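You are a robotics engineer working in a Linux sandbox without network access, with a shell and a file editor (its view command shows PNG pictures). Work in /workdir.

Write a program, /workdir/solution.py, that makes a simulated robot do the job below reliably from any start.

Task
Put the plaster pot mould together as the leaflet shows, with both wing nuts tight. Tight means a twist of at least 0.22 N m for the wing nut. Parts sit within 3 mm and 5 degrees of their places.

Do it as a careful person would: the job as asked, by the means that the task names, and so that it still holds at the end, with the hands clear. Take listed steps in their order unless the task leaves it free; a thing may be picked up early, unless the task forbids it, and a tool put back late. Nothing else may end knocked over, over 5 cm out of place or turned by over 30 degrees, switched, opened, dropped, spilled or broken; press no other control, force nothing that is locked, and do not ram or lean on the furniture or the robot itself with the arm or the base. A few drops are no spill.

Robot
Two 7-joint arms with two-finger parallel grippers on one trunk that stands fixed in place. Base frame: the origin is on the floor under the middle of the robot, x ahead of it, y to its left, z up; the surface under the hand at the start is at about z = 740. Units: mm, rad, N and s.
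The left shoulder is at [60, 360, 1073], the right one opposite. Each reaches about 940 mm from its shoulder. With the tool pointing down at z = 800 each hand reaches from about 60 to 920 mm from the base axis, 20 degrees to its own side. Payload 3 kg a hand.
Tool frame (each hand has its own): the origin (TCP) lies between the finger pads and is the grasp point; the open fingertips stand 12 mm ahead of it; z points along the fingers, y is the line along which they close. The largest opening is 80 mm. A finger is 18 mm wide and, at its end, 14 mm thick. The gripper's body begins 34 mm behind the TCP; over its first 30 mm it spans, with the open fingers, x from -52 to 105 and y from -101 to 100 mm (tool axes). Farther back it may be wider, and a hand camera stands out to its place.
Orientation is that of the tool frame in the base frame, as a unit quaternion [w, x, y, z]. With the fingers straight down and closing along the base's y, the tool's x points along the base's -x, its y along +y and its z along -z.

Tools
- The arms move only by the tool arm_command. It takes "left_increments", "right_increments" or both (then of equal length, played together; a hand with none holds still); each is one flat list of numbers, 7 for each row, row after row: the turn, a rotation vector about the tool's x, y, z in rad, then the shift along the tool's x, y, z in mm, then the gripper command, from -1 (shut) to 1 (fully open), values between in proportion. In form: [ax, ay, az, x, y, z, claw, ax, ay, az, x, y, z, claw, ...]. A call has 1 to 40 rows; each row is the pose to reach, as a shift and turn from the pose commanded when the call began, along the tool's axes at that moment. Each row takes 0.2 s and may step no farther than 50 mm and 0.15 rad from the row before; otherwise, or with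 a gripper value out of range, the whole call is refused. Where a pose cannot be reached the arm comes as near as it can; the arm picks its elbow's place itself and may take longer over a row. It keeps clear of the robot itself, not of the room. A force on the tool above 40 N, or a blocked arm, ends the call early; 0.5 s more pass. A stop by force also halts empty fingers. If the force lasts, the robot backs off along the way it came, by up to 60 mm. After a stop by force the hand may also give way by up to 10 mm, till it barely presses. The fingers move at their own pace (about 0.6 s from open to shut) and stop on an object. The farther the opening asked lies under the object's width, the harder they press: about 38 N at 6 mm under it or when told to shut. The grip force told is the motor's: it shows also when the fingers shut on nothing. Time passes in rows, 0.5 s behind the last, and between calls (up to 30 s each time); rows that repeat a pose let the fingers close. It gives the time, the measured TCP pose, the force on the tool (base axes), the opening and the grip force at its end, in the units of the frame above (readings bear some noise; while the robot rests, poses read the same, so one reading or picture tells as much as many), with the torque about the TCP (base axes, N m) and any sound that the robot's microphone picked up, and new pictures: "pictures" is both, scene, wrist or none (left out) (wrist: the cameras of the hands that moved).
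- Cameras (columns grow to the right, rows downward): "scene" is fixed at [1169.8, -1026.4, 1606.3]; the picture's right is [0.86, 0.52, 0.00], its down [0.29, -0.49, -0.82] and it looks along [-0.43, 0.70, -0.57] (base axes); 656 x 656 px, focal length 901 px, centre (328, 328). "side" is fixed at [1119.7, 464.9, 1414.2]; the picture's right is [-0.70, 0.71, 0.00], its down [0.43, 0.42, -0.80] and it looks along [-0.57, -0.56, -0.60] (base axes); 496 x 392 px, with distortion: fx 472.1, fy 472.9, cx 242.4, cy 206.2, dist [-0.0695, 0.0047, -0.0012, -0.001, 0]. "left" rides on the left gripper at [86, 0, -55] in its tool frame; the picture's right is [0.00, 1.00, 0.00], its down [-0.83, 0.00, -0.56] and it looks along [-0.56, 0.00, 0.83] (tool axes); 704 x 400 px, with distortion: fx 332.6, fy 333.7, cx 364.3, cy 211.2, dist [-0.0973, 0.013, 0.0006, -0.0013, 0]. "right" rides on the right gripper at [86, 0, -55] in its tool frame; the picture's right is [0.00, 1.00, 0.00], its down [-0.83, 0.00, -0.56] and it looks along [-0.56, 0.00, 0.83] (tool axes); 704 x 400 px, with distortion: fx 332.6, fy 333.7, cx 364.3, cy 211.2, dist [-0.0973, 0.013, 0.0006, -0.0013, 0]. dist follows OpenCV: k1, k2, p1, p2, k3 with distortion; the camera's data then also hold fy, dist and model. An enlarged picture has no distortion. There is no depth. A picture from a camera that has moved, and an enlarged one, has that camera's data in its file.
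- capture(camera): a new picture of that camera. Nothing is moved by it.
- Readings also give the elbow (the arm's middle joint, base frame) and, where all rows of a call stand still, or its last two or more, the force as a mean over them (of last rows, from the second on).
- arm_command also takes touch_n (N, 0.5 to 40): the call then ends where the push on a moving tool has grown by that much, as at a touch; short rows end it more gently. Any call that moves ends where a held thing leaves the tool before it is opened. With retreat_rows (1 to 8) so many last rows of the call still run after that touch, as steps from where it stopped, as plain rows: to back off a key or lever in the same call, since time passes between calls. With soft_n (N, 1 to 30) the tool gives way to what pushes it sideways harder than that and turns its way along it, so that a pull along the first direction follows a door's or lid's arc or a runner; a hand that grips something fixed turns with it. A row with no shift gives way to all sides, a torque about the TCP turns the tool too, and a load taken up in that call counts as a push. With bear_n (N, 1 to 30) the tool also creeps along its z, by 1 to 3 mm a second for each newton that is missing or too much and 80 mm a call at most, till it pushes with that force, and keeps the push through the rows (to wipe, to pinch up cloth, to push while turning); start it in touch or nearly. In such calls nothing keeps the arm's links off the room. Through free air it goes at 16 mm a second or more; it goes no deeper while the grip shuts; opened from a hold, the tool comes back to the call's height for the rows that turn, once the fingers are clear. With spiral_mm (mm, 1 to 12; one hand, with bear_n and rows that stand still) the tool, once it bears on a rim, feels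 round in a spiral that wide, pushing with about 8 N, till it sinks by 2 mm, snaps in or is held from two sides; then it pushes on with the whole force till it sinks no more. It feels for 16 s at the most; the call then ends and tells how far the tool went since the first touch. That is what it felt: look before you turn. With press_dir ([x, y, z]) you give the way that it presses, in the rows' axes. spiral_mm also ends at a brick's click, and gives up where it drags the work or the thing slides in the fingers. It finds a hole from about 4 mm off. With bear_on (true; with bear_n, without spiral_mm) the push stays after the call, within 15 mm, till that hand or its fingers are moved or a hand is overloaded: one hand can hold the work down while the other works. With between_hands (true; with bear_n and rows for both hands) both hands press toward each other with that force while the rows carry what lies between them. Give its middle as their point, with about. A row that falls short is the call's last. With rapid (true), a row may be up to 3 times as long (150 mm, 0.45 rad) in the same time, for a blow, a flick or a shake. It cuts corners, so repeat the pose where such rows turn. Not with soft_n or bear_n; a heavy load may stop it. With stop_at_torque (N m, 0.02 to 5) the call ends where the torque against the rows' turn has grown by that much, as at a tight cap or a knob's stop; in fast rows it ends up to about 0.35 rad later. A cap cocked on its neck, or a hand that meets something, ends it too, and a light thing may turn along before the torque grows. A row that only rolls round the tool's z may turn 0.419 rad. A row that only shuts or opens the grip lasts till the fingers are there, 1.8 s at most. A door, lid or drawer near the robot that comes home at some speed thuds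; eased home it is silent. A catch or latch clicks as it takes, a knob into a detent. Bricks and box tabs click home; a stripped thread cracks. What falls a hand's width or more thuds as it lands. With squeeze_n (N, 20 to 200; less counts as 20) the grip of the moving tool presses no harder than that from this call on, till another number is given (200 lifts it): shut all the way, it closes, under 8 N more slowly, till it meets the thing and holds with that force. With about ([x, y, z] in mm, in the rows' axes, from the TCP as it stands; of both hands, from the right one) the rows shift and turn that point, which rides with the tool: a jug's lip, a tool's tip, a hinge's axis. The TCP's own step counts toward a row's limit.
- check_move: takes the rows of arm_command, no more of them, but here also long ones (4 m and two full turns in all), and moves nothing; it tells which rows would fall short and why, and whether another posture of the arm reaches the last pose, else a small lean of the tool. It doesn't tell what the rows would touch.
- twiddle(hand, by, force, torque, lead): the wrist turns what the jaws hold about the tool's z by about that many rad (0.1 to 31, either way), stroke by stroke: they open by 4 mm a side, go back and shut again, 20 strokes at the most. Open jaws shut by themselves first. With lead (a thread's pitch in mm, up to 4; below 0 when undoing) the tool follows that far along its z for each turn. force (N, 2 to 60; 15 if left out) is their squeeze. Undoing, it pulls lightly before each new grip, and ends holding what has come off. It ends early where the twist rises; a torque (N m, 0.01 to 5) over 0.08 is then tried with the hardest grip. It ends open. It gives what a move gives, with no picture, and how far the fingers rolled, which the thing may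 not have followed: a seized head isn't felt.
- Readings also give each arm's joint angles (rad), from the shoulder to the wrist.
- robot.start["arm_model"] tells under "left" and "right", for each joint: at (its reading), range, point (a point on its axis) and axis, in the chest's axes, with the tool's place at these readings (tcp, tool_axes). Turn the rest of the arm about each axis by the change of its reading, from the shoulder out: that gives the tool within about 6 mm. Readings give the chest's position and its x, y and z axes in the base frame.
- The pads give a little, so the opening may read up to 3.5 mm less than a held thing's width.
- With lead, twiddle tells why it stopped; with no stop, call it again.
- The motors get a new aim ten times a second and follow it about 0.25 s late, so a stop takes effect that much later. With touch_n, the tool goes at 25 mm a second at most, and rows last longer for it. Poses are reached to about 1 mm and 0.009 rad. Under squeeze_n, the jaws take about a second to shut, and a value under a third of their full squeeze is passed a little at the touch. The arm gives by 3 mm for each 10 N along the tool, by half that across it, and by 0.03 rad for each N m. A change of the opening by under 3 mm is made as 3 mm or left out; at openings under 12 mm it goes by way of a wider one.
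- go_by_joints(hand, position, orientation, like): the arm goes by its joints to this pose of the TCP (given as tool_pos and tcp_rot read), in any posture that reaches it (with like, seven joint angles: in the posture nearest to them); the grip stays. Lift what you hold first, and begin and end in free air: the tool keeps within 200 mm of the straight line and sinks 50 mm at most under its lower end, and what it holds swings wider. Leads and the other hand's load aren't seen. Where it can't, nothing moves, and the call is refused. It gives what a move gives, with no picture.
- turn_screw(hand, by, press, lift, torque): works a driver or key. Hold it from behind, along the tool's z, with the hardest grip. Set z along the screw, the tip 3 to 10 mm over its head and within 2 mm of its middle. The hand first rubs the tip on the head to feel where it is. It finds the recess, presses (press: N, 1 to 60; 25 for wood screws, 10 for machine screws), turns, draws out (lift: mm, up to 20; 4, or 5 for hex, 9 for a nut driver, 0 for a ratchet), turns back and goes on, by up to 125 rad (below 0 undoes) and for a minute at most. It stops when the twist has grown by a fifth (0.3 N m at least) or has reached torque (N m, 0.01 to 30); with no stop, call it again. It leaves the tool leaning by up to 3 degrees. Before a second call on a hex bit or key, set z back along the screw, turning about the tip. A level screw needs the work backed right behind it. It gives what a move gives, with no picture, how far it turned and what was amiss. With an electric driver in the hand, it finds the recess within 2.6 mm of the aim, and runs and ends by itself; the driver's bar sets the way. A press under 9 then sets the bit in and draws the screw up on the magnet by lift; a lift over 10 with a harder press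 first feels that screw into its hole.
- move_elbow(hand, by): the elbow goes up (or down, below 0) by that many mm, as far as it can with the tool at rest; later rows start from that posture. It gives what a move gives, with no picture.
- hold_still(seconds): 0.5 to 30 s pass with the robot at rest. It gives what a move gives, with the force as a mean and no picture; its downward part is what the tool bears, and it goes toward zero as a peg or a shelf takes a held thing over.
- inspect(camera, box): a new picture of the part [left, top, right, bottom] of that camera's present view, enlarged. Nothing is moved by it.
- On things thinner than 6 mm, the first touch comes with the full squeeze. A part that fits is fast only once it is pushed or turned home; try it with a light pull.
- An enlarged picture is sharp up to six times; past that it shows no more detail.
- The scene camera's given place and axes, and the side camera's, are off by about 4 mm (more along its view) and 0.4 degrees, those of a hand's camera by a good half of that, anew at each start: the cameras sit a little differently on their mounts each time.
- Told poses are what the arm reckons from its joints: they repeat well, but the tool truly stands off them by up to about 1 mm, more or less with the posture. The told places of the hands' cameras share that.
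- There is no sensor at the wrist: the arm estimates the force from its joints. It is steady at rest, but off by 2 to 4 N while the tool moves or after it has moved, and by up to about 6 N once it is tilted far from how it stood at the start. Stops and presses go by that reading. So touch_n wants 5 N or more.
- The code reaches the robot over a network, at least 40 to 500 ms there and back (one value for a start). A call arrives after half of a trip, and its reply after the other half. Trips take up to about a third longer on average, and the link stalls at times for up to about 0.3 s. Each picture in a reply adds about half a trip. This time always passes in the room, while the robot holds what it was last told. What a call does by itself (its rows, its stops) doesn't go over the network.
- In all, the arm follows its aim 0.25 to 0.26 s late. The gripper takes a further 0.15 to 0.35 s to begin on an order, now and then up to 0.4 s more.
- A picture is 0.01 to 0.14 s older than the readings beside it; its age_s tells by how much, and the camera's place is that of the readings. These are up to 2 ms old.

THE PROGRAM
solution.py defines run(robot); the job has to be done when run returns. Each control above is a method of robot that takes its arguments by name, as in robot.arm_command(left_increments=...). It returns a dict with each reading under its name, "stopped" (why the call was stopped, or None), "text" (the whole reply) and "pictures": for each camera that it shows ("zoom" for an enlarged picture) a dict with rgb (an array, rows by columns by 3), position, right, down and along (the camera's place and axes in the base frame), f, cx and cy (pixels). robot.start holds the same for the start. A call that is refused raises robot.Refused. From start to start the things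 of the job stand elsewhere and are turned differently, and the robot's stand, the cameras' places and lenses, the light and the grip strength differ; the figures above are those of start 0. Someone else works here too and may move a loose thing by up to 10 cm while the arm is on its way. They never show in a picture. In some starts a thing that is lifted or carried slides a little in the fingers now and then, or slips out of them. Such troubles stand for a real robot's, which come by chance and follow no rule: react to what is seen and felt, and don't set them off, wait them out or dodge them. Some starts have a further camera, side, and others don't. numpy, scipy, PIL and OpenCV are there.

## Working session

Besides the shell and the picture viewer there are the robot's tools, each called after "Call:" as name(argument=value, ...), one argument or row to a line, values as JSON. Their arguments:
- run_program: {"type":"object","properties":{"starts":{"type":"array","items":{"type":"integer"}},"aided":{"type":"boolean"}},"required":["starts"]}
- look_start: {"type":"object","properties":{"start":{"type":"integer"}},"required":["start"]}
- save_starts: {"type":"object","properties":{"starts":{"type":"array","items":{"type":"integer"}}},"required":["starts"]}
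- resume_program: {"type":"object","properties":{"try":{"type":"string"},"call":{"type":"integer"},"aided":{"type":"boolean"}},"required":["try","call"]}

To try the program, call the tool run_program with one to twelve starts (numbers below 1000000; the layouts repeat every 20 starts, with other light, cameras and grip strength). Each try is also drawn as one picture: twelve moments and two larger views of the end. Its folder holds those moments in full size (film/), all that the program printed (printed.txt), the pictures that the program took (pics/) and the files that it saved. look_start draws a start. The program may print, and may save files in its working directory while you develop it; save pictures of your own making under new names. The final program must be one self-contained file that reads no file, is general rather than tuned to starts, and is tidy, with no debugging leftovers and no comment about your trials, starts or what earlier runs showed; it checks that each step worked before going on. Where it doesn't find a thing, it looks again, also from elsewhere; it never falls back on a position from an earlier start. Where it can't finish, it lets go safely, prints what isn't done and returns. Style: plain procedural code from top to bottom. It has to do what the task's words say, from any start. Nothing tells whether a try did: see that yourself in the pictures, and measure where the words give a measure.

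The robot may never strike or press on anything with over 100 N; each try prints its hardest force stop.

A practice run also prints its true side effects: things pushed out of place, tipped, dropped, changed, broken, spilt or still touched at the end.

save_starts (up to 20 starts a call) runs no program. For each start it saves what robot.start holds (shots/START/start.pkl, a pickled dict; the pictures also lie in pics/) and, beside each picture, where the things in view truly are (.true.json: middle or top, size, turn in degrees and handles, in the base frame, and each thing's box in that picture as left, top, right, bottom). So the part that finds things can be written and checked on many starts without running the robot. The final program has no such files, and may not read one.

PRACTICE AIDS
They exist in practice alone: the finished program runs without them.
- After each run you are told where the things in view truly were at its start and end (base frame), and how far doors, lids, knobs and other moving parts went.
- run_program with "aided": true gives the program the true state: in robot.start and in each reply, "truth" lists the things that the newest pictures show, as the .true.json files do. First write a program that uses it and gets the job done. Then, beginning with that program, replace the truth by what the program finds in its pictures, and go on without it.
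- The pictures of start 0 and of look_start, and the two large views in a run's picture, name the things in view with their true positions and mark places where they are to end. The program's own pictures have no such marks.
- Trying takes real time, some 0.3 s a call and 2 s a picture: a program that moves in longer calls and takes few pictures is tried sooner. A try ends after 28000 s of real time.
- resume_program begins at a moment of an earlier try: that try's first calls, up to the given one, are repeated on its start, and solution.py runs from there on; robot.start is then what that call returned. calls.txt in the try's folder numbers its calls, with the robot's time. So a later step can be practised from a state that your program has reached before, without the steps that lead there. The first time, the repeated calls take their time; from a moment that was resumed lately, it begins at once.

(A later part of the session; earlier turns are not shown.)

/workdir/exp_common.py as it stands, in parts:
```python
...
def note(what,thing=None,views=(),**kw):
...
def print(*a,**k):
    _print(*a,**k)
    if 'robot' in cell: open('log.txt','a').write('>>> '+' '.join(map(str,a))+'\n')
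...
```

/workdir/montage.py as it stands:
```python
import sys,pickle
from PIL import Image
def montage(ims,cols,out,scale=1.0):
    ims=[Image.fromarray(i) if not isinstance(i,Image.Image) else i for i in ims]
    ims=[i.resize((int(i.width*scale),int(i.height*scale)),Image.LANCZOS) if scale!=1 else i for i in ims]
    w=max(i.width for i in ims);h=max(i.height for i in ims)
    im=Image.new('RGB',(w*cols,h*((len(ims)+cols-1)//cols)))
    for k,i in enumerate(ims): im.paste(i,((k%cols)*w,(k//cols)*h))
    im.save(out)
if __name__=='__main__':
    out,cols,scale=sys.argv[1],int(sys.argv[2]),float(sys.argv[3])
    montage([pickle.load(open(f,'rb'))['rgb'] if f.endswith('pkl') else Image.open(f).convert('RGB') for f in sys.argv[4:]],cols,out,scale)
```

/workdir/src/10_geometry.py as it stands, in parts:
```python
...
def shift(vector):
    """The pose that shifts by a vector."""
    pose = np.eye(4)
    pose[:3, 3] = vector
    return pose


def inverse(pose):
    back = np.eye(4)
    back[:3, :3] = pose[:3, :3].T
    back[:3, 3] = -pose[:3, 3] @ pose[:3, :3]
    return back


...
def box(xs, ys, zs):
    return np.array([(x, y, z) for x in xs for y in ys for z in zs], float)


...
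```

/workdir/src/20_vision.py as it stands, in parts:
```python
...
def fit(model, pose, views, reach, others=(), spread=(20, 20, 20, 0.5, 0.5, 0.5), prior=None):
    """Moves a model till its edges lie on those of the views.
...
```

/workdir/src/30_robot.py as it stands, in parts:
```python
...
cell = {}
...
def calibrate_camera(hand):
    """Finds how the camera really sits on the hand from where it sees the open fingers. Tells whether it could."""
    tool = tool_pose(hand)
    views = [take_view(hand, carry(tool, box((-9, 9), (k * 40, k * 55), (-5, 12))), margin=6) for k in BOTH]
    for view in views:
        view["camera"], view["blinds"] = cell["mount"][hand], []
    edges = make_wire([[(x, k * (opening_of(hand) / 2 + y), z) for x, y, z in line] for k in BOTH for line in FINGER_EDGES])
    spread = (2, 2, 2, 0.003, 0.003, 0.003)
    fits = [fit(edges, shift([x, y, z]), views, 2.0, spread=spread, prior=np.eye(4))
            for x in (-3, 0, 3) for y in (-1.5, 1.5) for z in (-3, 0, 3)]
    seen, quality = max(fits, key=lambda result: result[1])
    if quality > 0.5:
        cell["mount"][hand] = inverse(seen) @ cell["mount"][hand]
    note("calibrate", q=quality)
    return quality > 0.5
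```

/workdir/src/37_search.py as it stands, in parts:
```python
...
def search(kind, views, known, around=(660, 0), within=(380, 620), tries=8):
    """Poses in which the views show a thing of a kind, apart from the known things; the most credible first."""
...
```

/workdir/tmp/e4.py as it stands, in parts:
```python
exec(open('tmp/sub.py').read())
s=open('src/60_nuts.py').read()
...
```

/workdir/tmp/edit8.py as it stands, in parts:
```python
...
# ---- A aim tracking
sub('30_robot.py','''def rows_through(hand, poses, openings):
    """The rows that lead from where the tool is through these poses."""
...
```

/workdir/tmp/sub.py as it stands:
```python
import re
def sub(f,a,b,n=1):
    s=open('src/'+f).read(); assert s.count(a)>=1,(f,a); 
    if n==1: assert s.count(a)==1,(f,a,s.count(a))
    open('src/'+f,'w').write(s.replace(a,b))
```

```bash
cd /workdir; python3 - <<'E'
exec(open('tmp/sub.py').read())
sub('30_robot.py','''    spread = (2, 2, 2, 0.003, 0.003, 0.003)
    fits = [fit(edges, shift([x, y, z]), views, 2.0, spread=spread, prior=np.eye(4))
            for x in (-3, 0, 3) for y in (-1.5, 1.5) for z in (-3, 0, 3)]
    seen, quality = max(fits, key=lambda result: result[1])
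    if quality > 0.5:
        cell["mount"][hand] = inverse(seen) @ cell["mount"][hand]
    note("calibrate", q=quality)
    return quality > 0.5
''','''    fits = [fit(edges, shift(offset), views, 2.0, spread=(3, 3, 3, 0.003, 0.003, 0.003), prior=np.eye(4))
            for offset in box(*[range(-6, 7, 2)] * 3)]
    seen, quality = max(fits, key=lambda result: result[1])
    if quality > 0.65:
        cell["mount"][hand] = inverse(seen) @ cell["mount"][hand]
    note("calibrate", q=quality, off=seen[:3, 3])
    return quality > 0.65
''')
E
```

```text
(no output)
```

```bash
cd /workdir; grep -h -A6 " drop nut" runs/039_start23/log.txt | cut -c1-170 | head -24; echo; grep -B1 -A5 "t42[0-9]\." runs/039_start31/trace.txt | cut -c1-230 | tail -12; python3 montage.py tmp/m.jpg 3 0.75 runs/039_start31/n119_0*.jpg runs/039_start31/n125_0*.jpg runs/039_start31/n133_0*.jpg runs/039_start26/n158_0*.jpg runs/039_start26/n164_0*.jpg  runs/039_start26/n125_0*.jpg
```

```text
121 t406 drop nut [569.21 2.15 851.45] yaw -159.6 lean 0.2 p [568.2 1.9 866.3] F [-0.6 -0.4 -1. ] Tz 0.09 gap 16.8 off [0.31 0.07 4.91]
122 t412 stroke p [567.7 2.1 866.1] F [-0.7 -0.6 0.2] Tz -0.02 gap 23.8 turned 1.0 high 7.3 s None e [-1.2 0.03]
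123 t415 stroke p [567.4 1.9 865.6] F [-1.1 -0.3 0.5] Tz 0.03 gap 23.8 turned 2.82 high 6.74 s None e [-1.5 -0.17]
124 t415 mould base [644.12 29.57 739.25] yaw -159.8 lean 0.1 q 0.73 by [ 0.04 -0.11 0.15]
125 t415 nut nut [568.84 2.04 844.09] yaw 15.5 lean 0.1 q 0.11 n 51 high 4.96 off [-0.02 0.05] lag 0.6
>>> Trying again: a wing nut isn't to be seen on its stud.
126 t418 checkpoint screw_on calls 232
--
149 t553 drop nut [569.01 2.22 850.68] yaw 19.9 lean 0.2 p [569.1 2.4 865.4] F [-3.5 1.8 -0.2] Tz 0.01 gap 17.1 off [0.5 0.26 3.8 ]
150 t559 stroke p [568.7 1.6 865.3] F [-2.2 -0.7 1.3] Tz 0.05 gap 24.1 turned 1.01 high 7.3 s None e [ 0.19 -0.36]
151 t562 stroke p [568.8 1.8 865. ] F [-2.9 -2.2 3.4] Tz 0.07 gap 24.4 turned 2.8 high 6.74 s None e [ 0.29 -0.16]
   TRUE t562 nut+1 (568.0, 2.0, 858.0, 0) rel [ 80.5  -0.2 118.6]
152 t562 mould base [643.85 29.81 739.22] yaw -159.8 lean 0.0 q 0.73 by [ 0.17 0.45 -0.17]
153 t562 nut nut [568.24 1.77 845.88] yaw 163.1 lean 0.3 q 0.73 n 3 high 6.68 off [-0.54 -0.26] lag 0.02
154 t571 stroke p [568.2 2. 860.8] F [-1.8 0.6 0.4] Tz 0.02 gap 24.9 turned 3.14 high 6.06 s None e [-0.31 0.04]
--
195 t719 drop nut [718.6 58.51 851.28] yaw 50.5 lean 0.4 p [718.2 58.2 866.7] F [ 0.6 0.9 -0.9] Tz 0.05 gap 16.8 off [0.3 0.41 4.66]
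196 t725 stroke p [718.5 58.2 866.6] F [-0.7 -0.4 -0.4] Tz 0.19 gap 24.1 turned 1.0 high 7.3 s None e [0.21 0.09]
197 t728 stroke p [718.4 58.4 866.2] F [-0.1 0.4 1. ] Tz -0.09 gap 23.8 turned 2.83 high 6.74 s None e [0.11 0.29]
   TRUE t728 nut-1 (718.0, 58.0, 858.0, 0) rel [-79.7   0.  118.9]
198 t728 mould base [642.51 30.4 739.15] yaw -159.7 lean 0.4 q 0.67 by [-0.84 0.2 0.05]
199 t728 nut nut [717.93 57.95 846.05] yaw -168.1 lean 0.4 q 0.63 n 3 high 7.41 off [-0.29 -0.32] lag 0.01
200 t736 stroke p [718.4 58.2 860.4] F [-0.5 0.9 -0.1] Tz 0.08 gap 23.8 turned 3.15 high 6.78 s None e [0.11 0.09]

227 t419.9 arm_command right n4  p[563.5  -1.7 869.5] q[ 0.19  0.52  0.44  1.96 -0.32  0.72 -2.85] F[-0.9  0.2  0.7] T[-0.15 -0.13  0.02] gap16.7  
229 t421.7 arm_command right n2  p[563.8  -1.9 867. ] q[ 0.18  0.53  0.45  1.96 -0.31  0.71 -2.86] F[-1.2  0.5  0. ] T[-0.12 -0.04  0.13] gap16.7  
230 t423.2 arm_command right n2  p[563.9  -1.9 867.1] q[ 0.18  0.53  0.45  1.96 -0.31  0.71 -2.86] F[-1.2  0.4  0.3] T[-0.12 -0.04  0.12] gap23.8  
231 t424.4 hold_still right n0 {'seconds': 0.5} p[563.9  -1.9 867.1] q[ 0.18  0.53  0.45  1.96 -0.31  0.71 -2.86] F[-1.1  0.5  0.2] T[-0.13 -0.03  0.13] gap23.8  
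232 t428.2 arm_command right n15  p[564.3  -1.5 867.1] q[ 0.47  0.48  0.15  1.97 -0.09  0.68 -1.22] F[-1.4  0.7 -0.2] T[-0.12 -0.09  0.07] gap23.8  
233 t431.3 arm_command right n12  p[563.6  -2.  866.2] q[ 1.    0.52 -0.4   1.96  0.33  0.71  1.5 ] F[-4.2 -1.3  1.3] T[ 0.03 -0.48  0.17] gap23.8  
235 t433.8 arm_command right n2  p[563.7  -2.  866.6] q[ 1.    0.52 -0.4   1.96  0.32  0.71  1.5 ] F[-3.9 -1.2  0.5] T[ 0.04 -0.45  0.11] gap55.7  
236 t435.3 arm_command right n4  p[563.4  -1.8 896.4] q[ 1.02  0.46 -0.42  1.96  0.29  0.76  1.52] F[-3.6 -0.3  0.6] T[ 0.01 -0.41  0.02] gap55.7  
237 t439.7 arm_command right n17  p[ 526.9  -22.2 1001.5] q[ 0.87  0.12 -0.24  2.14  0.03  0.79  0.08] F[-3.7 -0.2  1. ] T[-0.03 -0.34 -0.04] gap79.6  
239 t444.2 arm_command right n17  p[ 658.4  -10.5 1027.8] q[ 0.69  0.5  -0.14  1.49 -0.14  1.17 -1.47] F[-0.8 -0.4  1.4] T[-0.07 -0.11  0.13] gap79.6  
```

View /workdir/tmp/m.jpg

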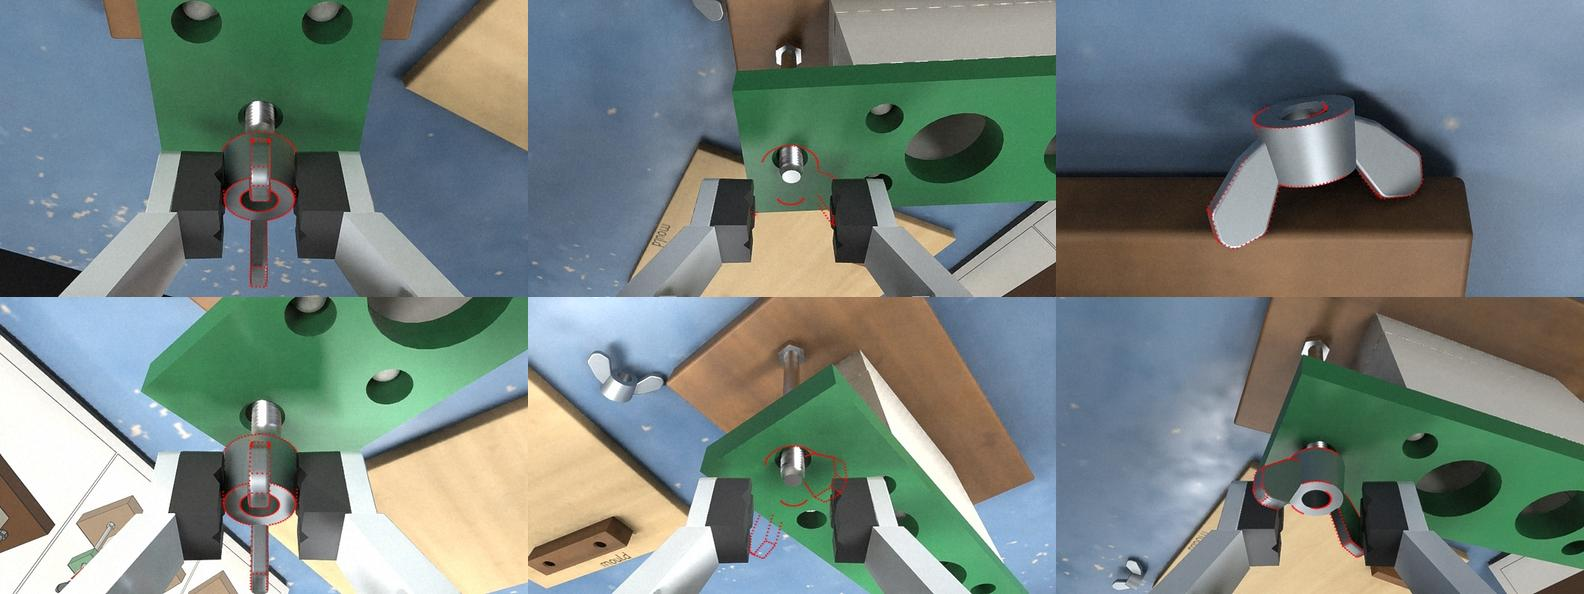

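```bash
cd /workdir; ls old; for d in old/src_ctx*; do echo == $d; sed -n '/^def start_thread/,/^def run_down/p' $d/60_nuts.py 2>/dev/null; done | cut -c1-170 | head -120
```

```text
src_ctx4
src_ctx5
src_ctx7
src_ctx8
src_ctx9
== old/src_ctx4
== old/src_ctx5
def start_thread(hand, nut):
    """Gives the held nut, which touches the tip of its stud, its first turn under a light push."""
    here, top = tool_pose(hand), nut["pose"][2, 3]
    angle = min(room_to_turn(hand, [here])[0], 4.7)
    stopped = play(hand, rolled(here, angle, 0.2), bear_n=4)
    note("thread", nut, hand=hand, sank=top - nut["pose"][2, 3], angle=angle, s=stopped)
    measure_load(hand)
    stud = cell["base"]["pose"] @ cell["move"]["place"]
    if stopped or np.linalg.norm(nut["pose"][:2, 3] - stud[:2, 3]) > 2.5 or nut["pose"][2, 3] > stud[2, 3] + 0.7:
        raise Setback("the thread didn't take")
    cell["load"] = None
    note_on_stud(nut, nut["pose"])
    nut["hand"] = hand


def run_down(nut, leave=0.5):
== old/src_ctx7
def start_thread(hand, nut):
    """Gives the held nut, which touches the tip of its stud, its first turn under a light push."""
    here, top = tool_pose(hand), nut["pose"][2, 3]
    angle = min(room_to_turn(hand, [here])[0], 4.7)
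    stopped = play(hand, rolled(here, angle, 0.2), bear_n=4)
    note("thread", nut, hand=hand, sank=top - nut["pose"][2, 3], angle=angle, s=stopped)
    measure_load(hand)
    stud = cell["base"]["pose"] @ cell["move"]["place"]
    if stopped or np.linalg.norm(nut["pose"][:2, 3] - stud[:2, 3]) > 2.5 or nut["pose"][2, 3] > stud[2, 3] + 0.7:
        raise Setback("the thread didn't take")
    cell["load"] = None
    note_on_stud(nut, nut["pose"])
    nut["hand"] = hand


def run_down(nut, leave=0.5):
== old/src_ctx8
def start_thread(hand, place):
    """Lets the held nut slide onto the tip of a stud between loose fingers, and gives it its first turn."""
    nut, spins = cell["load"], spins_of(place, 24)
    place = spins[np.abs(room_to_turn(hand, [tool_for(cell["base"]["pose"] @ spin) for spin in spins]) - 4.7).argmin()]
    bring_over(hand, place, first=True)
    for _ in range(3):
        bring_over(hand, place)
        if np.linalg.norm((nut["pose"] - cell["base"]["pose"] @ place)[:2, 3]) < 0.8:
            break
    settle_at(hand, tool_for(cell["base"]["pose"] @ place @ shift(APPROACHES["nut"][2])))
    note("drop", nut, hand=hand, off=(nut["pose"] - cell["base"]["pose"] @ place)[:3, 3])
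    cell["load"], nut["hand"] = None, hand
    set_opening(hand, LOOSE_GRIP)
    note_on_stud(nut, cell["base"]["pose"] @ place)
    nut["axis"] = nut["pose"][:2, 3].copy()
    push_wings(hand, nut, 4.0, 0.3)


def run_down(nut, leave=0.6):
== old/src_ctx9
def start_thread(hand, place):
    """Lets the held nut slide onto the tip of a stud between loose fingers, and gives it its first turn."""
    nut, spins = cell["load"], spins_of(place, 24)
    place = spins[np.abs(room_to_turn(hand, [tool_for(cell["base"]["pose"] @ spin) for spin in spins]) - 4.7).argmin()]
    bring_over(hand, place, first=True)
    for _ in range(3):
        bring_over(hand, place)
        if np.linalg.norm((nut["pose"] - cell["base"]["pose"] @ place)[:2, 3]) < 0.8:
            break
    settle_at(hand, tool_for(cell["base"]["pose"] @ place @ shift(APPROACHES["nut"][2])))
    note("drop", nut, hand=hand, off=(nut["pose"] - cell["base"]["pose"] @ place)[:3, 3])
    cell["load"], nut["hand"] = None, hand
    set_opening(hand, LOOSE_GRIP)
    note_on_stud(nut, cell["base"]["pose"] @ place)
    nut["axis"] = nut["pose"][:2, 3].copy()
    push_wings(hand, nut, 4.0, 0.3)


def run_down(nut, leave=0.6):
```

```bash
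cd /workdir; python3 - <<'E'
import glob,re
for f in sorted(glob.glob('runs/03*_start*/log.txt')):
    L=open(f).read().split('\n')
    for i,l in enumerate(L):
        if ' drop nut' in l:
            nxt=[x for x in L[i+1:i+9] if ' nut nut' in x]
            off=re.search(r'off \[(.*?)\]',l).group(1); gap=re.search(r'gap (\S+)',l).group(1); lean=re.search(r'lean (\S+)',l).group(1)
            tr=[x for x in L[max(0,i-6):i] if 'TRUE' in x and 'nut' in x]
            r=re.search(r'q (\S+) n (\d+) high (\S+)',nxt[0]).groups() if nxt else None
            print(f[5:-8],'off',off,'gap',gap,'lean',lean,r, tr[-1].split('rel')[1] if tr else '')
E
```

```text
030_start8 off  0.05 -0.48 4.23 gap 16.6 lean 0.3 ('0.73', '3', '6.37')  [ 81.    0.1 125.6]
030_start8 off  0.1 -0.03 4.01 gap 16.9 lean 0.1 ('0.68', '3', '6.43')  [-79.9   0.  126.7]
031_start0 off -0.29 0.46 4.75 gap 16.3 lean 0.3 ('0.66', '3', '6.41')  [-80.5  -0.4 125.5]
031_start0 off  0.06 -0.32 4.5  gap 16.6 lean 0.5 ('0.71', '3', '6.88')  [ 80.   -1.  126.7]
031_start12 off -0.07 -0.37 4.5  gap 16.8 lean 0.2 ('0.72', '3', '6.58')  [ 80.2   0.  125.5]
031_start12 off  0.1 -0.07 4.61 gap 16.8 lean 0.1 ('0.67', '3', '6.41')  [-80.1  -0.7 126.6]
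031_start13 off -0.09 -0.45 4.23 gap 16.9 lean 0.2 ('0.71', '3', '6.76')  [-80.2  -0.1 126.5]
031_start13 off 0.53 0.35 3.74 gap 17.1 lean 0.1 ('0.13', '51', '10.43')  [ 81.1   0.7 126. ]
031_start13 off -0.6 -0.32 4.57 gap 16.9 lean 0.1 ('0.69', '3', '6.6')  [ 79.2  -0.3 125.8]
031_start2 off  0.33 -0.24 4.75 gap 16.0 lean 0.2 ('0.71', '3', '7.25')  [ 80.6  -0.9 125.9]
031_start2 off  0.75 -0.02 4.23 gap 16.7 lean 0.2 ('0.65', '3', '6.19')  [-80.4  -1.2 126.5]
031_start3 off 0.43 0.15 4.22 gap 17.2 lean 0.3 ('0.72', '3', '7.72')  [ 80.6   0.5 125.6]
031_start3 off -0.34 -0.38 4.49 gap 16.9 lean 0.1 ('0.69', '3', '5.69')  [-79.6   0.4 126.2]
031_start6 off 0.01 0.26 4.61 gap 17.0 lean 0.3 ('0.73', '3', '6.9')  [ 80.9  -1.  126.9]
031_start6 off  0.07 -0.21 4.27 gap 16.7 lean 0.3 ('0.64', '3', '6.35')  [-80.3  -0.2 126.9]
036_start25 off 0.13 0.23 4.05 gap 17.0 lean 0.1 ('0.74', '3', '6.78')  [-80.1   0.1 126.4]
036_start25 off -0.32 0.22 4.4  gap 17.0 lean 0.2 ('0.72', '3', '6.3')  [ 80.1  -0.7 126.4]
036_start27 off  0.38 -0.07 4.29 gap 16.9 lean 0.3 ('0.73', '3', '6.99')  [-79.7  -0.4 125. ]
036_start27 off -0.27 -0.3 4.67 gap 16.9 lean 0.1 ('0.67', '3', '6.59')  [ 80.4  -0.1 126. ]
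036_start28 off -0.32 0.36 4.15 gap 16.5 lean 0.2 ('0.68', '3', '6.62')  [-80.7   0.4 126.5]
036_start28 off 0.4 0.23 4.47 gap 16.8 lean 0.1 ('0.6', '3', '6.32')  [ 78.9  -0.4 125.3]
036_start30 off -0.12 -0.14 3.68 gap 16.8 lean 0.2 ('0.72', '3', '6.3')  [-79.5  -1.3 126.7]
036_start30 off 0.21 0.38 4.14 gap 16.8 lean 0.2 ('0.68', '3', '7.26')  [ 80.9   1.8 126.6]
036_start34 off -0.32 0.09 4.29 gap 16.7 lean 0.6 ('0.73', '3', '6.79')  [ 81.2   0.1 125.9]
036_start34 off -0.23 0.33 4.36 gap 16.7 lean 0.1 ('0.72', '3', '6.48')  [-79.6  -0.4 127. ]
036_start36 off -0.39 -0.33 4.73 gap 16.9 lean 0.3 ('0.71', '3', '6.57')  [-80.2  -0.1 126. ]
036_start36 off  0.26 -0.04 4.42 gap 16.2 lean 0.2 ('0.67', '3', '6.35')  [ 79.4  -0.  123.7]
036_start38 off -0.41 0.37 4.41 gap 17.1 lean 0.3 ('0.65', '3', '6.49')  [ 80.5  -0.8 126.3]
036_start38 off -0.08 -0.01 3.99 gap 17.1 lean 0.3 ('0.6', '3', '6.63')  [-79.6  -0.1 125.3]
036_start39 off  0.08 -0.38 4.16 gap 17.2 lean 0.1 ('0.72', '3', '6.36')  [-79.3   0.1 125.7]
036_start39 off -0.14 0.13 3.97 gap 17.2 lean 0.3 ('0.71', '3', '6.59')  [ 79.2  -0.8 126.3]
039_start20 off  0.35 -0.25 3.84 gap 16.9 lean 0.1 ('0.67', '3', '6.72')  [-80.4   0.6 126.9]
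039_start20 off -0.19 0.07 4.12 gap 16.9 lean 0.3 ('0.68', '3', '6.8')  [ 79.4  -0.5 126.9]
039_start21 off -0.28 -0.16 3.88 gap 16.2 lean 0.1 ('0.69', '3', '6.65')  [ 79.4  -0.1 126.5]
039_start21 off  0.29 -0.09 4.01 gap 16.8 lean 0.1 ('0.7', '3', '6.99')  [-78.8  -1.  125.9]
039_start22 off 0.22 0.18 4.76 gap 17.1 lean 0.3 ('0.71', '3', '6.67')  [-81.    0.  125.8]
039_start22 off -0.61 -0.21 4.04 gap 16.9 lean 0.2 ('0.64', '3', '6.68')  [ 79.8  -0.  125.8]
039_start23 off 0.31 0.07 4.91 gap 16.8 lean 0.2 ('0.11', '51', '4.96')  [ 81.4  -1.3 126.7]
039_start23 off 0.5 0.26 3.8  gap 17.1 lean 0.2 ('0.73', '3', '6.68')  [ 80.8  -0.3 125.7]
039_start23 off 0.3 0.41 4.66 gap 16.8 lean 0.4 ('0.63', '3', '7.41')  [-80.9  -0.6 126.1]
039_start24 off  0.17 -0.35 4.54 gap 16.9 lean 0.2 ('0.73', '3', '6.98')  [-80.8   0.6 125.9]
039_start24 off  0.12 -0.03 4.25 gap 17.1 lean 0.4 ('0.65', '3', '6.55')  [ 80.2  -0.4 127.1]
039_start26 off -0.19 -0.45 4.11 gap 17.0 lean 0.1 ('0.73', '3', '6.39')  [ 80.8   0.4 124.5]
039_start26 off  0.06 -0.46 3.97 gap 17.0 lean 0.6 ('0.13', '51', '3.68')  [-80.3  -0.7 126.8]
039_start26 off 0.25 0.07 4.17 gap 17.0 lean 0.1 ('0.15', '51', '3.35')  [-79.5  -0.1 126.7]
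039_start29 off -0.02 -0.18 4.37 gap 17.2 lean 0.2 ('0.72', '3', '7.02')  [ 79.3   0.9 125.4]
039_start29 off  0.42 -0.01 4.1  gap 17.3 lean 0.4 ('0.68', '3', '6.89')  [-81.1   0.6 125.1]
039_start31 off -0.1 0.05 4.04 gap 16.7 lean 0.5 ('0.12', '51', '3.85')  [ 80.3  -0.2 125.7]
039_start32 off  0.17 -0.38 4.11 gap 16.9 lean 0.2 ('0.7', '3', '6.69')  [-80.6   0.5 126.8]
039_start32 off -0.15 -0.02 4.69 gap 16.9 lean 0.1 ('0.68', '3', '6.7')  [ 79.9  -0.  126.7]
039_start33 off -0.03 -0.22 3.66 gap 17.1 lean 0.2 ('0.71', '3', '6.56')  [-79.2   1.4 125.7]
039_start33 off  0.46 -0.31 4.52 gap 17.1 lean 0.3 ('0.71', '3', '6.69')  [ 81.    0.6 126.5]
039_start35 off 0.39 0.06 4.75 gap 17.1 lean 0.1 ('0.73', '3', '6.51')  [-79.8  -0.3 126.7]
039_start35 off -0.45 0.12 3.92 gap 16.0 lean 0.4 ('0.7', '3', '6.53')  [ 79.1  -0.3 124.5]
```

```bash
cd /workdir; grep -h -B1 -A2 " thread nut" runs/02[0-9]_start*/log.txt | grep -v "^--" | cut -c1-175 | head -60
```

```text
104 t439 touch p [576.4 54.3 861.8] F [-0.4 -1.5 5.5] Tz -0.02 gap 17.0 off [-0.58 -0.2 -0.43]
105 t445 thread nut [577.16 54.5 846.51] yaw -59.3 lean 1.1 p [577.3 54.1 861.4] F [ 1.8 -0.8 4.6] Tz 0.11 gap 16.8 sank 0.41 angle 4.63 s None
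106 t445 refit nut [576.87 54.93 846.14] yaw -54.5 lean 0.2 q 0.6 by [-0.28 0.43 -0.37] all [0.6 0.42 0.6 0.31]
>>> Trying again: row 1 steps farther than a row can; nothing moved.
143 t695 touch p [732.7 85.3 863.8] F [-1.5 1. 6.7] Tz -0.08 gap 16.3 off [-0.18 -0.28 0.16]
144 t700 thread nut [733.29 85.58 846.77] yaw 148.6 lean 1.2 p [733.4 85.3 863.4] F [-2.1 0.4 3. ] Tz 0.07 gap 16.3 sank 0.4 angle 4.69 s None
145 t700 refit nut [733.32 85.47 846.14] yaw 150.4 lean 0.3 q 0.62 by [ 0.03 -0.11 -0.63] all [0.62 0.4 0.62 0.29]
146 t708 stroke p [733.3 85.5 859.2] F [ 1.4 -1.3 2.1] Tz -0.15 gap 17.3 turned 3.15 high 6.01 s None
153 t729 touch p [560.9 -71.2 862.4] F [0.1 0.2 0.9] Tz 0.00 gap 17.0 off [-0.49 -0.28 0.47]
154 t734 thread nut [561.07 -71.4 846.71] yaw -49.4 lean 1.4 p [560.9 -71.4 861.6] F [-1. 2.6 2.4] Tz 0.04 gap 16.6 sank 0.8 angle 4.7 s None
155 t734 refit nut [561.21 -71.53 846.2 ] yaw -48.5 lean 0.8 q 0.57 by [ 0.14 -0.13 -0.51] all [0.57 0.41 0.57 0.32]
156 t743 stroke p [560.4 -70.9 858.9] F [-1.4 -0.2 2.5] Tz 0.07 gap 17.4 turned 3.14 high 6.04 s None
110 t430 touch p [631.2 81. 861.3] F [ 0.1 -0.6 3.6] Tz 0.02 gap 17.2 off [-0.4 0.53 0.03]
111 t435 thread nut [630.78 81.33 846.13] yaw 149.5 lean 1.1 p [631.5 81.1 860.9] F [-0.3 0.6 4.4] Tz 0.00 gap 16.9 sank 0.39 angle 4.7 s None
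112 t435 refit nut [631.42 80.98 845.56] yaw 154.2 lean 0.5 q 0.63 by [ 0.65 -0.35 -0.57] all [0.63 0.42 0.63 0.33]
113 t443 stroke p [630.6 81.2 859.4] F [-1.2 3.7 1. ] Tz 0.07 gap 17.2 turned 3.15 high 5.95 s None
142 t544 touch p [630.6 -78.8 862.1] F [-1.7 2.9 8.4] Tz 0.15 gap 16.8 off [ 0.17 -0.29 0.52]
143 t550 thread nut [629.2 -79.51 846.19] yaw -44.7 lean 1.1 p [629.2 -79.1 861.5] F [-3.5 -0.1 2.2] Tz -0.01 gap 16.6 sank 0.6 angle 4.66 s None
144 t550 refit nut [630.94 -81.26 846.29] yaw -45.7 lean 4.6 q 0.35 by [ 1.75 -1.75 0.1 ] all [0.35 0.34 0.35 0.28]
>>> Trying again: the thread didn't take.
125 t551 touch p [597.7 44.4 864.6] F [-2. -0.9 7.5] Tz 0.01 gap 16.3 off [-0.12 0.16 0.82]
126 t556 thread nut [596.08 46.03 846.75] yaw -63.2 lean 0.5 p [596.1 45.6 863.5] F [-3.8 2.5 5.6] Tz 0.00 gap 16.3 sank 1.1 angle 4.64 s None
127 t556 refit nut [596.5 45.16 846.39] yaw -60.9 lean 0.2 q 0.6 by [ 0.42 -0.87 -0.36] all [0.6 0.36 0.6 0.27]
128 t565 stroke p [599.3 47.4 858.5] F [-4. 6.8 3. ] Tz -0.09 gap 17.3 turned 3.13 high 6.23 s None
137 t674 touch p [523.2 11.6 862.5] F [-1.9 1. 6.8] Tz 0.08 gap 16.8 off [-0.25 -0.01 0.13]
138 t680 thread nut [522.71 10.67 846.96] yaw -44.3 lean 3.2 p [522.7 11.6 862.5] F [-4.6 2.6 4.6] Tz 0.08 gap 16.7 sank 0.01 angle 4.7 s None
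139 t680 refit nut [523.07 10.45 846.03] yaw -43.1 lean 0.4 q 0.62 by [ 0.36 -0.23 -0.93] all [0.62 0.33 0.62 0.34]
140 t689 stroke p [522.2 11.4 859.8] F [-4.8 2.9 2.3] Tz 0.12 gap 17.2 turned 3.15 high 6.07 s None
136 t569 touch p [587.2 108.5 861.6] F [-4.2 -0.7 2.9] Tz 0.09 gap 17.0 off [-0.51 0.18 0.16]
137 t575 thread nut [586.77 109.33 846.57] yaw -51.9 lean 0.7 p [586.8 109.2 861.3] F [-3.6 -1.4 3.8] Tz -0.03 gap 17.0 sank 0.3 angle 4.7 s None
138 t575 refit nut [586.8 109.21 846.37] yaw -52.6 lean 0.4 q 0.63 by [ 0.03 -0.11 -0.2 ] all [0.63 0.41 0.63 0.35]
139 t583 stroke p [587.6 111.5 858. ] F [-0.9 7. 1.3] Tz -0.19 gap 17.4 turned 3.14 high 6.53 s None
177 t734 touch p [708.8 12.7 861.5] F [-1.6 -1.7 3.6] Tz -0.09 gap 17.0 off [-0.03 -0.2 0.58]
178 t739 thread nut [708.64 12.95 846.51] yaw -69.3 lean 1.0 p [708.5 12.9 861.1] F [-1.5 -0.6 4.2] Tz -0.08 gap 17.0 sank 0.4 angle 4.68 s None
179 t739 refit nut [708.62 13. 846.03] yaw -66.9 lean 0.3 q 0.61 by [-0.03 0.05 -0.48] all [0.61 0.48 0.61 0.35]
180 t748 stroke p [709.1 12.9 857.1] F [-1.8 -0.7 2.8] Tz -0.01 gap 17.4 turned 3.14 high 6.58 s None
151 t637 touch p [593.2 114. 861.7] F [-0.3 -1.5 5.8] Tz -0.01 gap 17.2 off [0.21 0.58 1.09]
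152 t642 thread nut [592.85 113.58 847.41] yaw 130.0 lean 1.2 p [592.9 113.4 861.5] F [-1.8 -3.1 4.4] Tz -0.14 gap 15.9 sank 0.21 angle 4.7 s None
153 t642 refit nut [592.85 113.58 847.41] yaw 130.0 lean 1.2 q 0.28 by [-1.45 1.31 -0.74] all [0.28 0.17 0.28 0.12]
>>> Trying again: the nut isn't to be seen in the fingers.
112 t454 touch p [624.6 3.7 862. ] F [2.5 0.1 1.7] Tz 0.04 gap 16.9 off [-0.67 -0.45 0.78]
113 t459 thread nut [625.96 3.61 847.51] yaw 113.2 lean 2.1 p [625.7 3.6 861.9] F [3.1 1.3 4.8] Tz 0.06 gap 16.6 sank 0.1 angle 4.66 s None
114 t459 refit nut [625.4 4.82 846.25] yaw 117.8 lean 0.6 q 0.6 by [-0.56 1.21 -1.26] all [0.59 0.39 0.6 0.39]
115 t468 stroke p [625.8 2.9 859.2] F [ 3.3 -0.8 1.9] Tz 0.08 gap 17.3 turned 3.14 high 6.28 s None
103 t383 touch p [631.4 80.1 862.5] F [-1. 1.1 6.9] Tz 0.02 gap 16.9 off [ 0.21 -0.06 -0.04]
104 t388 thread nut [631.09 80.47 845.9 ] yaw -30.5 lean 1.4 p [631.7 80.4 862.1] F [4.1 3. 2.5] Tz 0.01 gap 16.6 high -0.45 s None
   TRUE t388 nut+1 (631.0, 80.0, 858.0, 0) rel [ 79.4   0.7 119.2]
105 t388 refit nut [632.01 80.03 845.74] yaw -26.3 lean 0.3 q 0.59 by [ 0.92 -0.43 -0.17] all [0.59 0.41 0.59 0.33 0.39 0.59 0.3 0.19 0.22 0.2 0.3 0.33]
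140 t516 touch p [629.6 -79.3 861.6] F [-0.8 -0.1 5.3] Tz 0.04 gap 16.9 off [ 0.24 -0.18 -0.14]
141 t521 thread nut [628.9 -79.15 845.93] yaw 135.4 lean 1.3 p [629.5 -79.3 861.1] F [0.7 1.9 6.1] Tz 0.04 gap 16.9 high -0.62 s None
   TRUE t521 nut-1 (629.0, -80.0, 858.0, 0) rel [-81.1   0.5 118.9]
142 t521 refit nut [629.93 -79.89 845.46] yaw 136.5 lean 0.9 q 0.61 by [ 1.03 -0.74 -0.47] all [0.61 0.46 0.61 0.39 0.39 0.63 0.38 0.2 0.2 0.24 0.31 0.33]
125 t552 touch p [596.4 44. 862.5] F [-0.6 -1.8 6.9] Tz 0.20 gap 16.8 off [ 0.15 -0.23 0.32]
126 t557 thread nut [596.01 43.8 846.49] yaw -61.8 lean 0.8 p [596. 44. 861.6] F [-3.9 -0.4 6.2] Tz 0.04 gap 16.7 high -0.57 s None
   TRUE t557 nut-1 (596.0, 43.0, 858.0, 0) rel [-80.   -1.1 118.4]
127 t557 refit nut [595.84 44.23 846.33] yaw -62.4 lean 0.3 q 0.63 by [-0.17 0.43 -0.16] all [0.63 0.37 0.6 0.3 0.29 0.64 0.35 0.25 0.22 0.19 0.33 0.36]
159 t690 touch p [755.1 25. 861.3] F [2.3 1. 6.7] Tz 0.13 gap 17.2 off [ 0.73 -0.02 0.46]
160 t695 thread nut [754.03 25.64 846.97] yaw -66.2 lean 1.8 p [753.9 25.5 860.8] F [-3.4 1.3 2.4] Tz 0.06 gap 17.0 high -0.04 s None
   TRUE t695 nut+1 (755.0, 25.0, 858.0, 0) rel [ 80.7  -0.2 118.5]
161 t695 refit nut [753.94 25.92 846.49] yaw -66.3 lean 0.5 q 0.64 by [-0.09 0.28 -0.48] all [0.64 0.4 0.64 0.33 0.24 0.25 0.36 0.19 0.2 0.19 0.36 0.35]
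```

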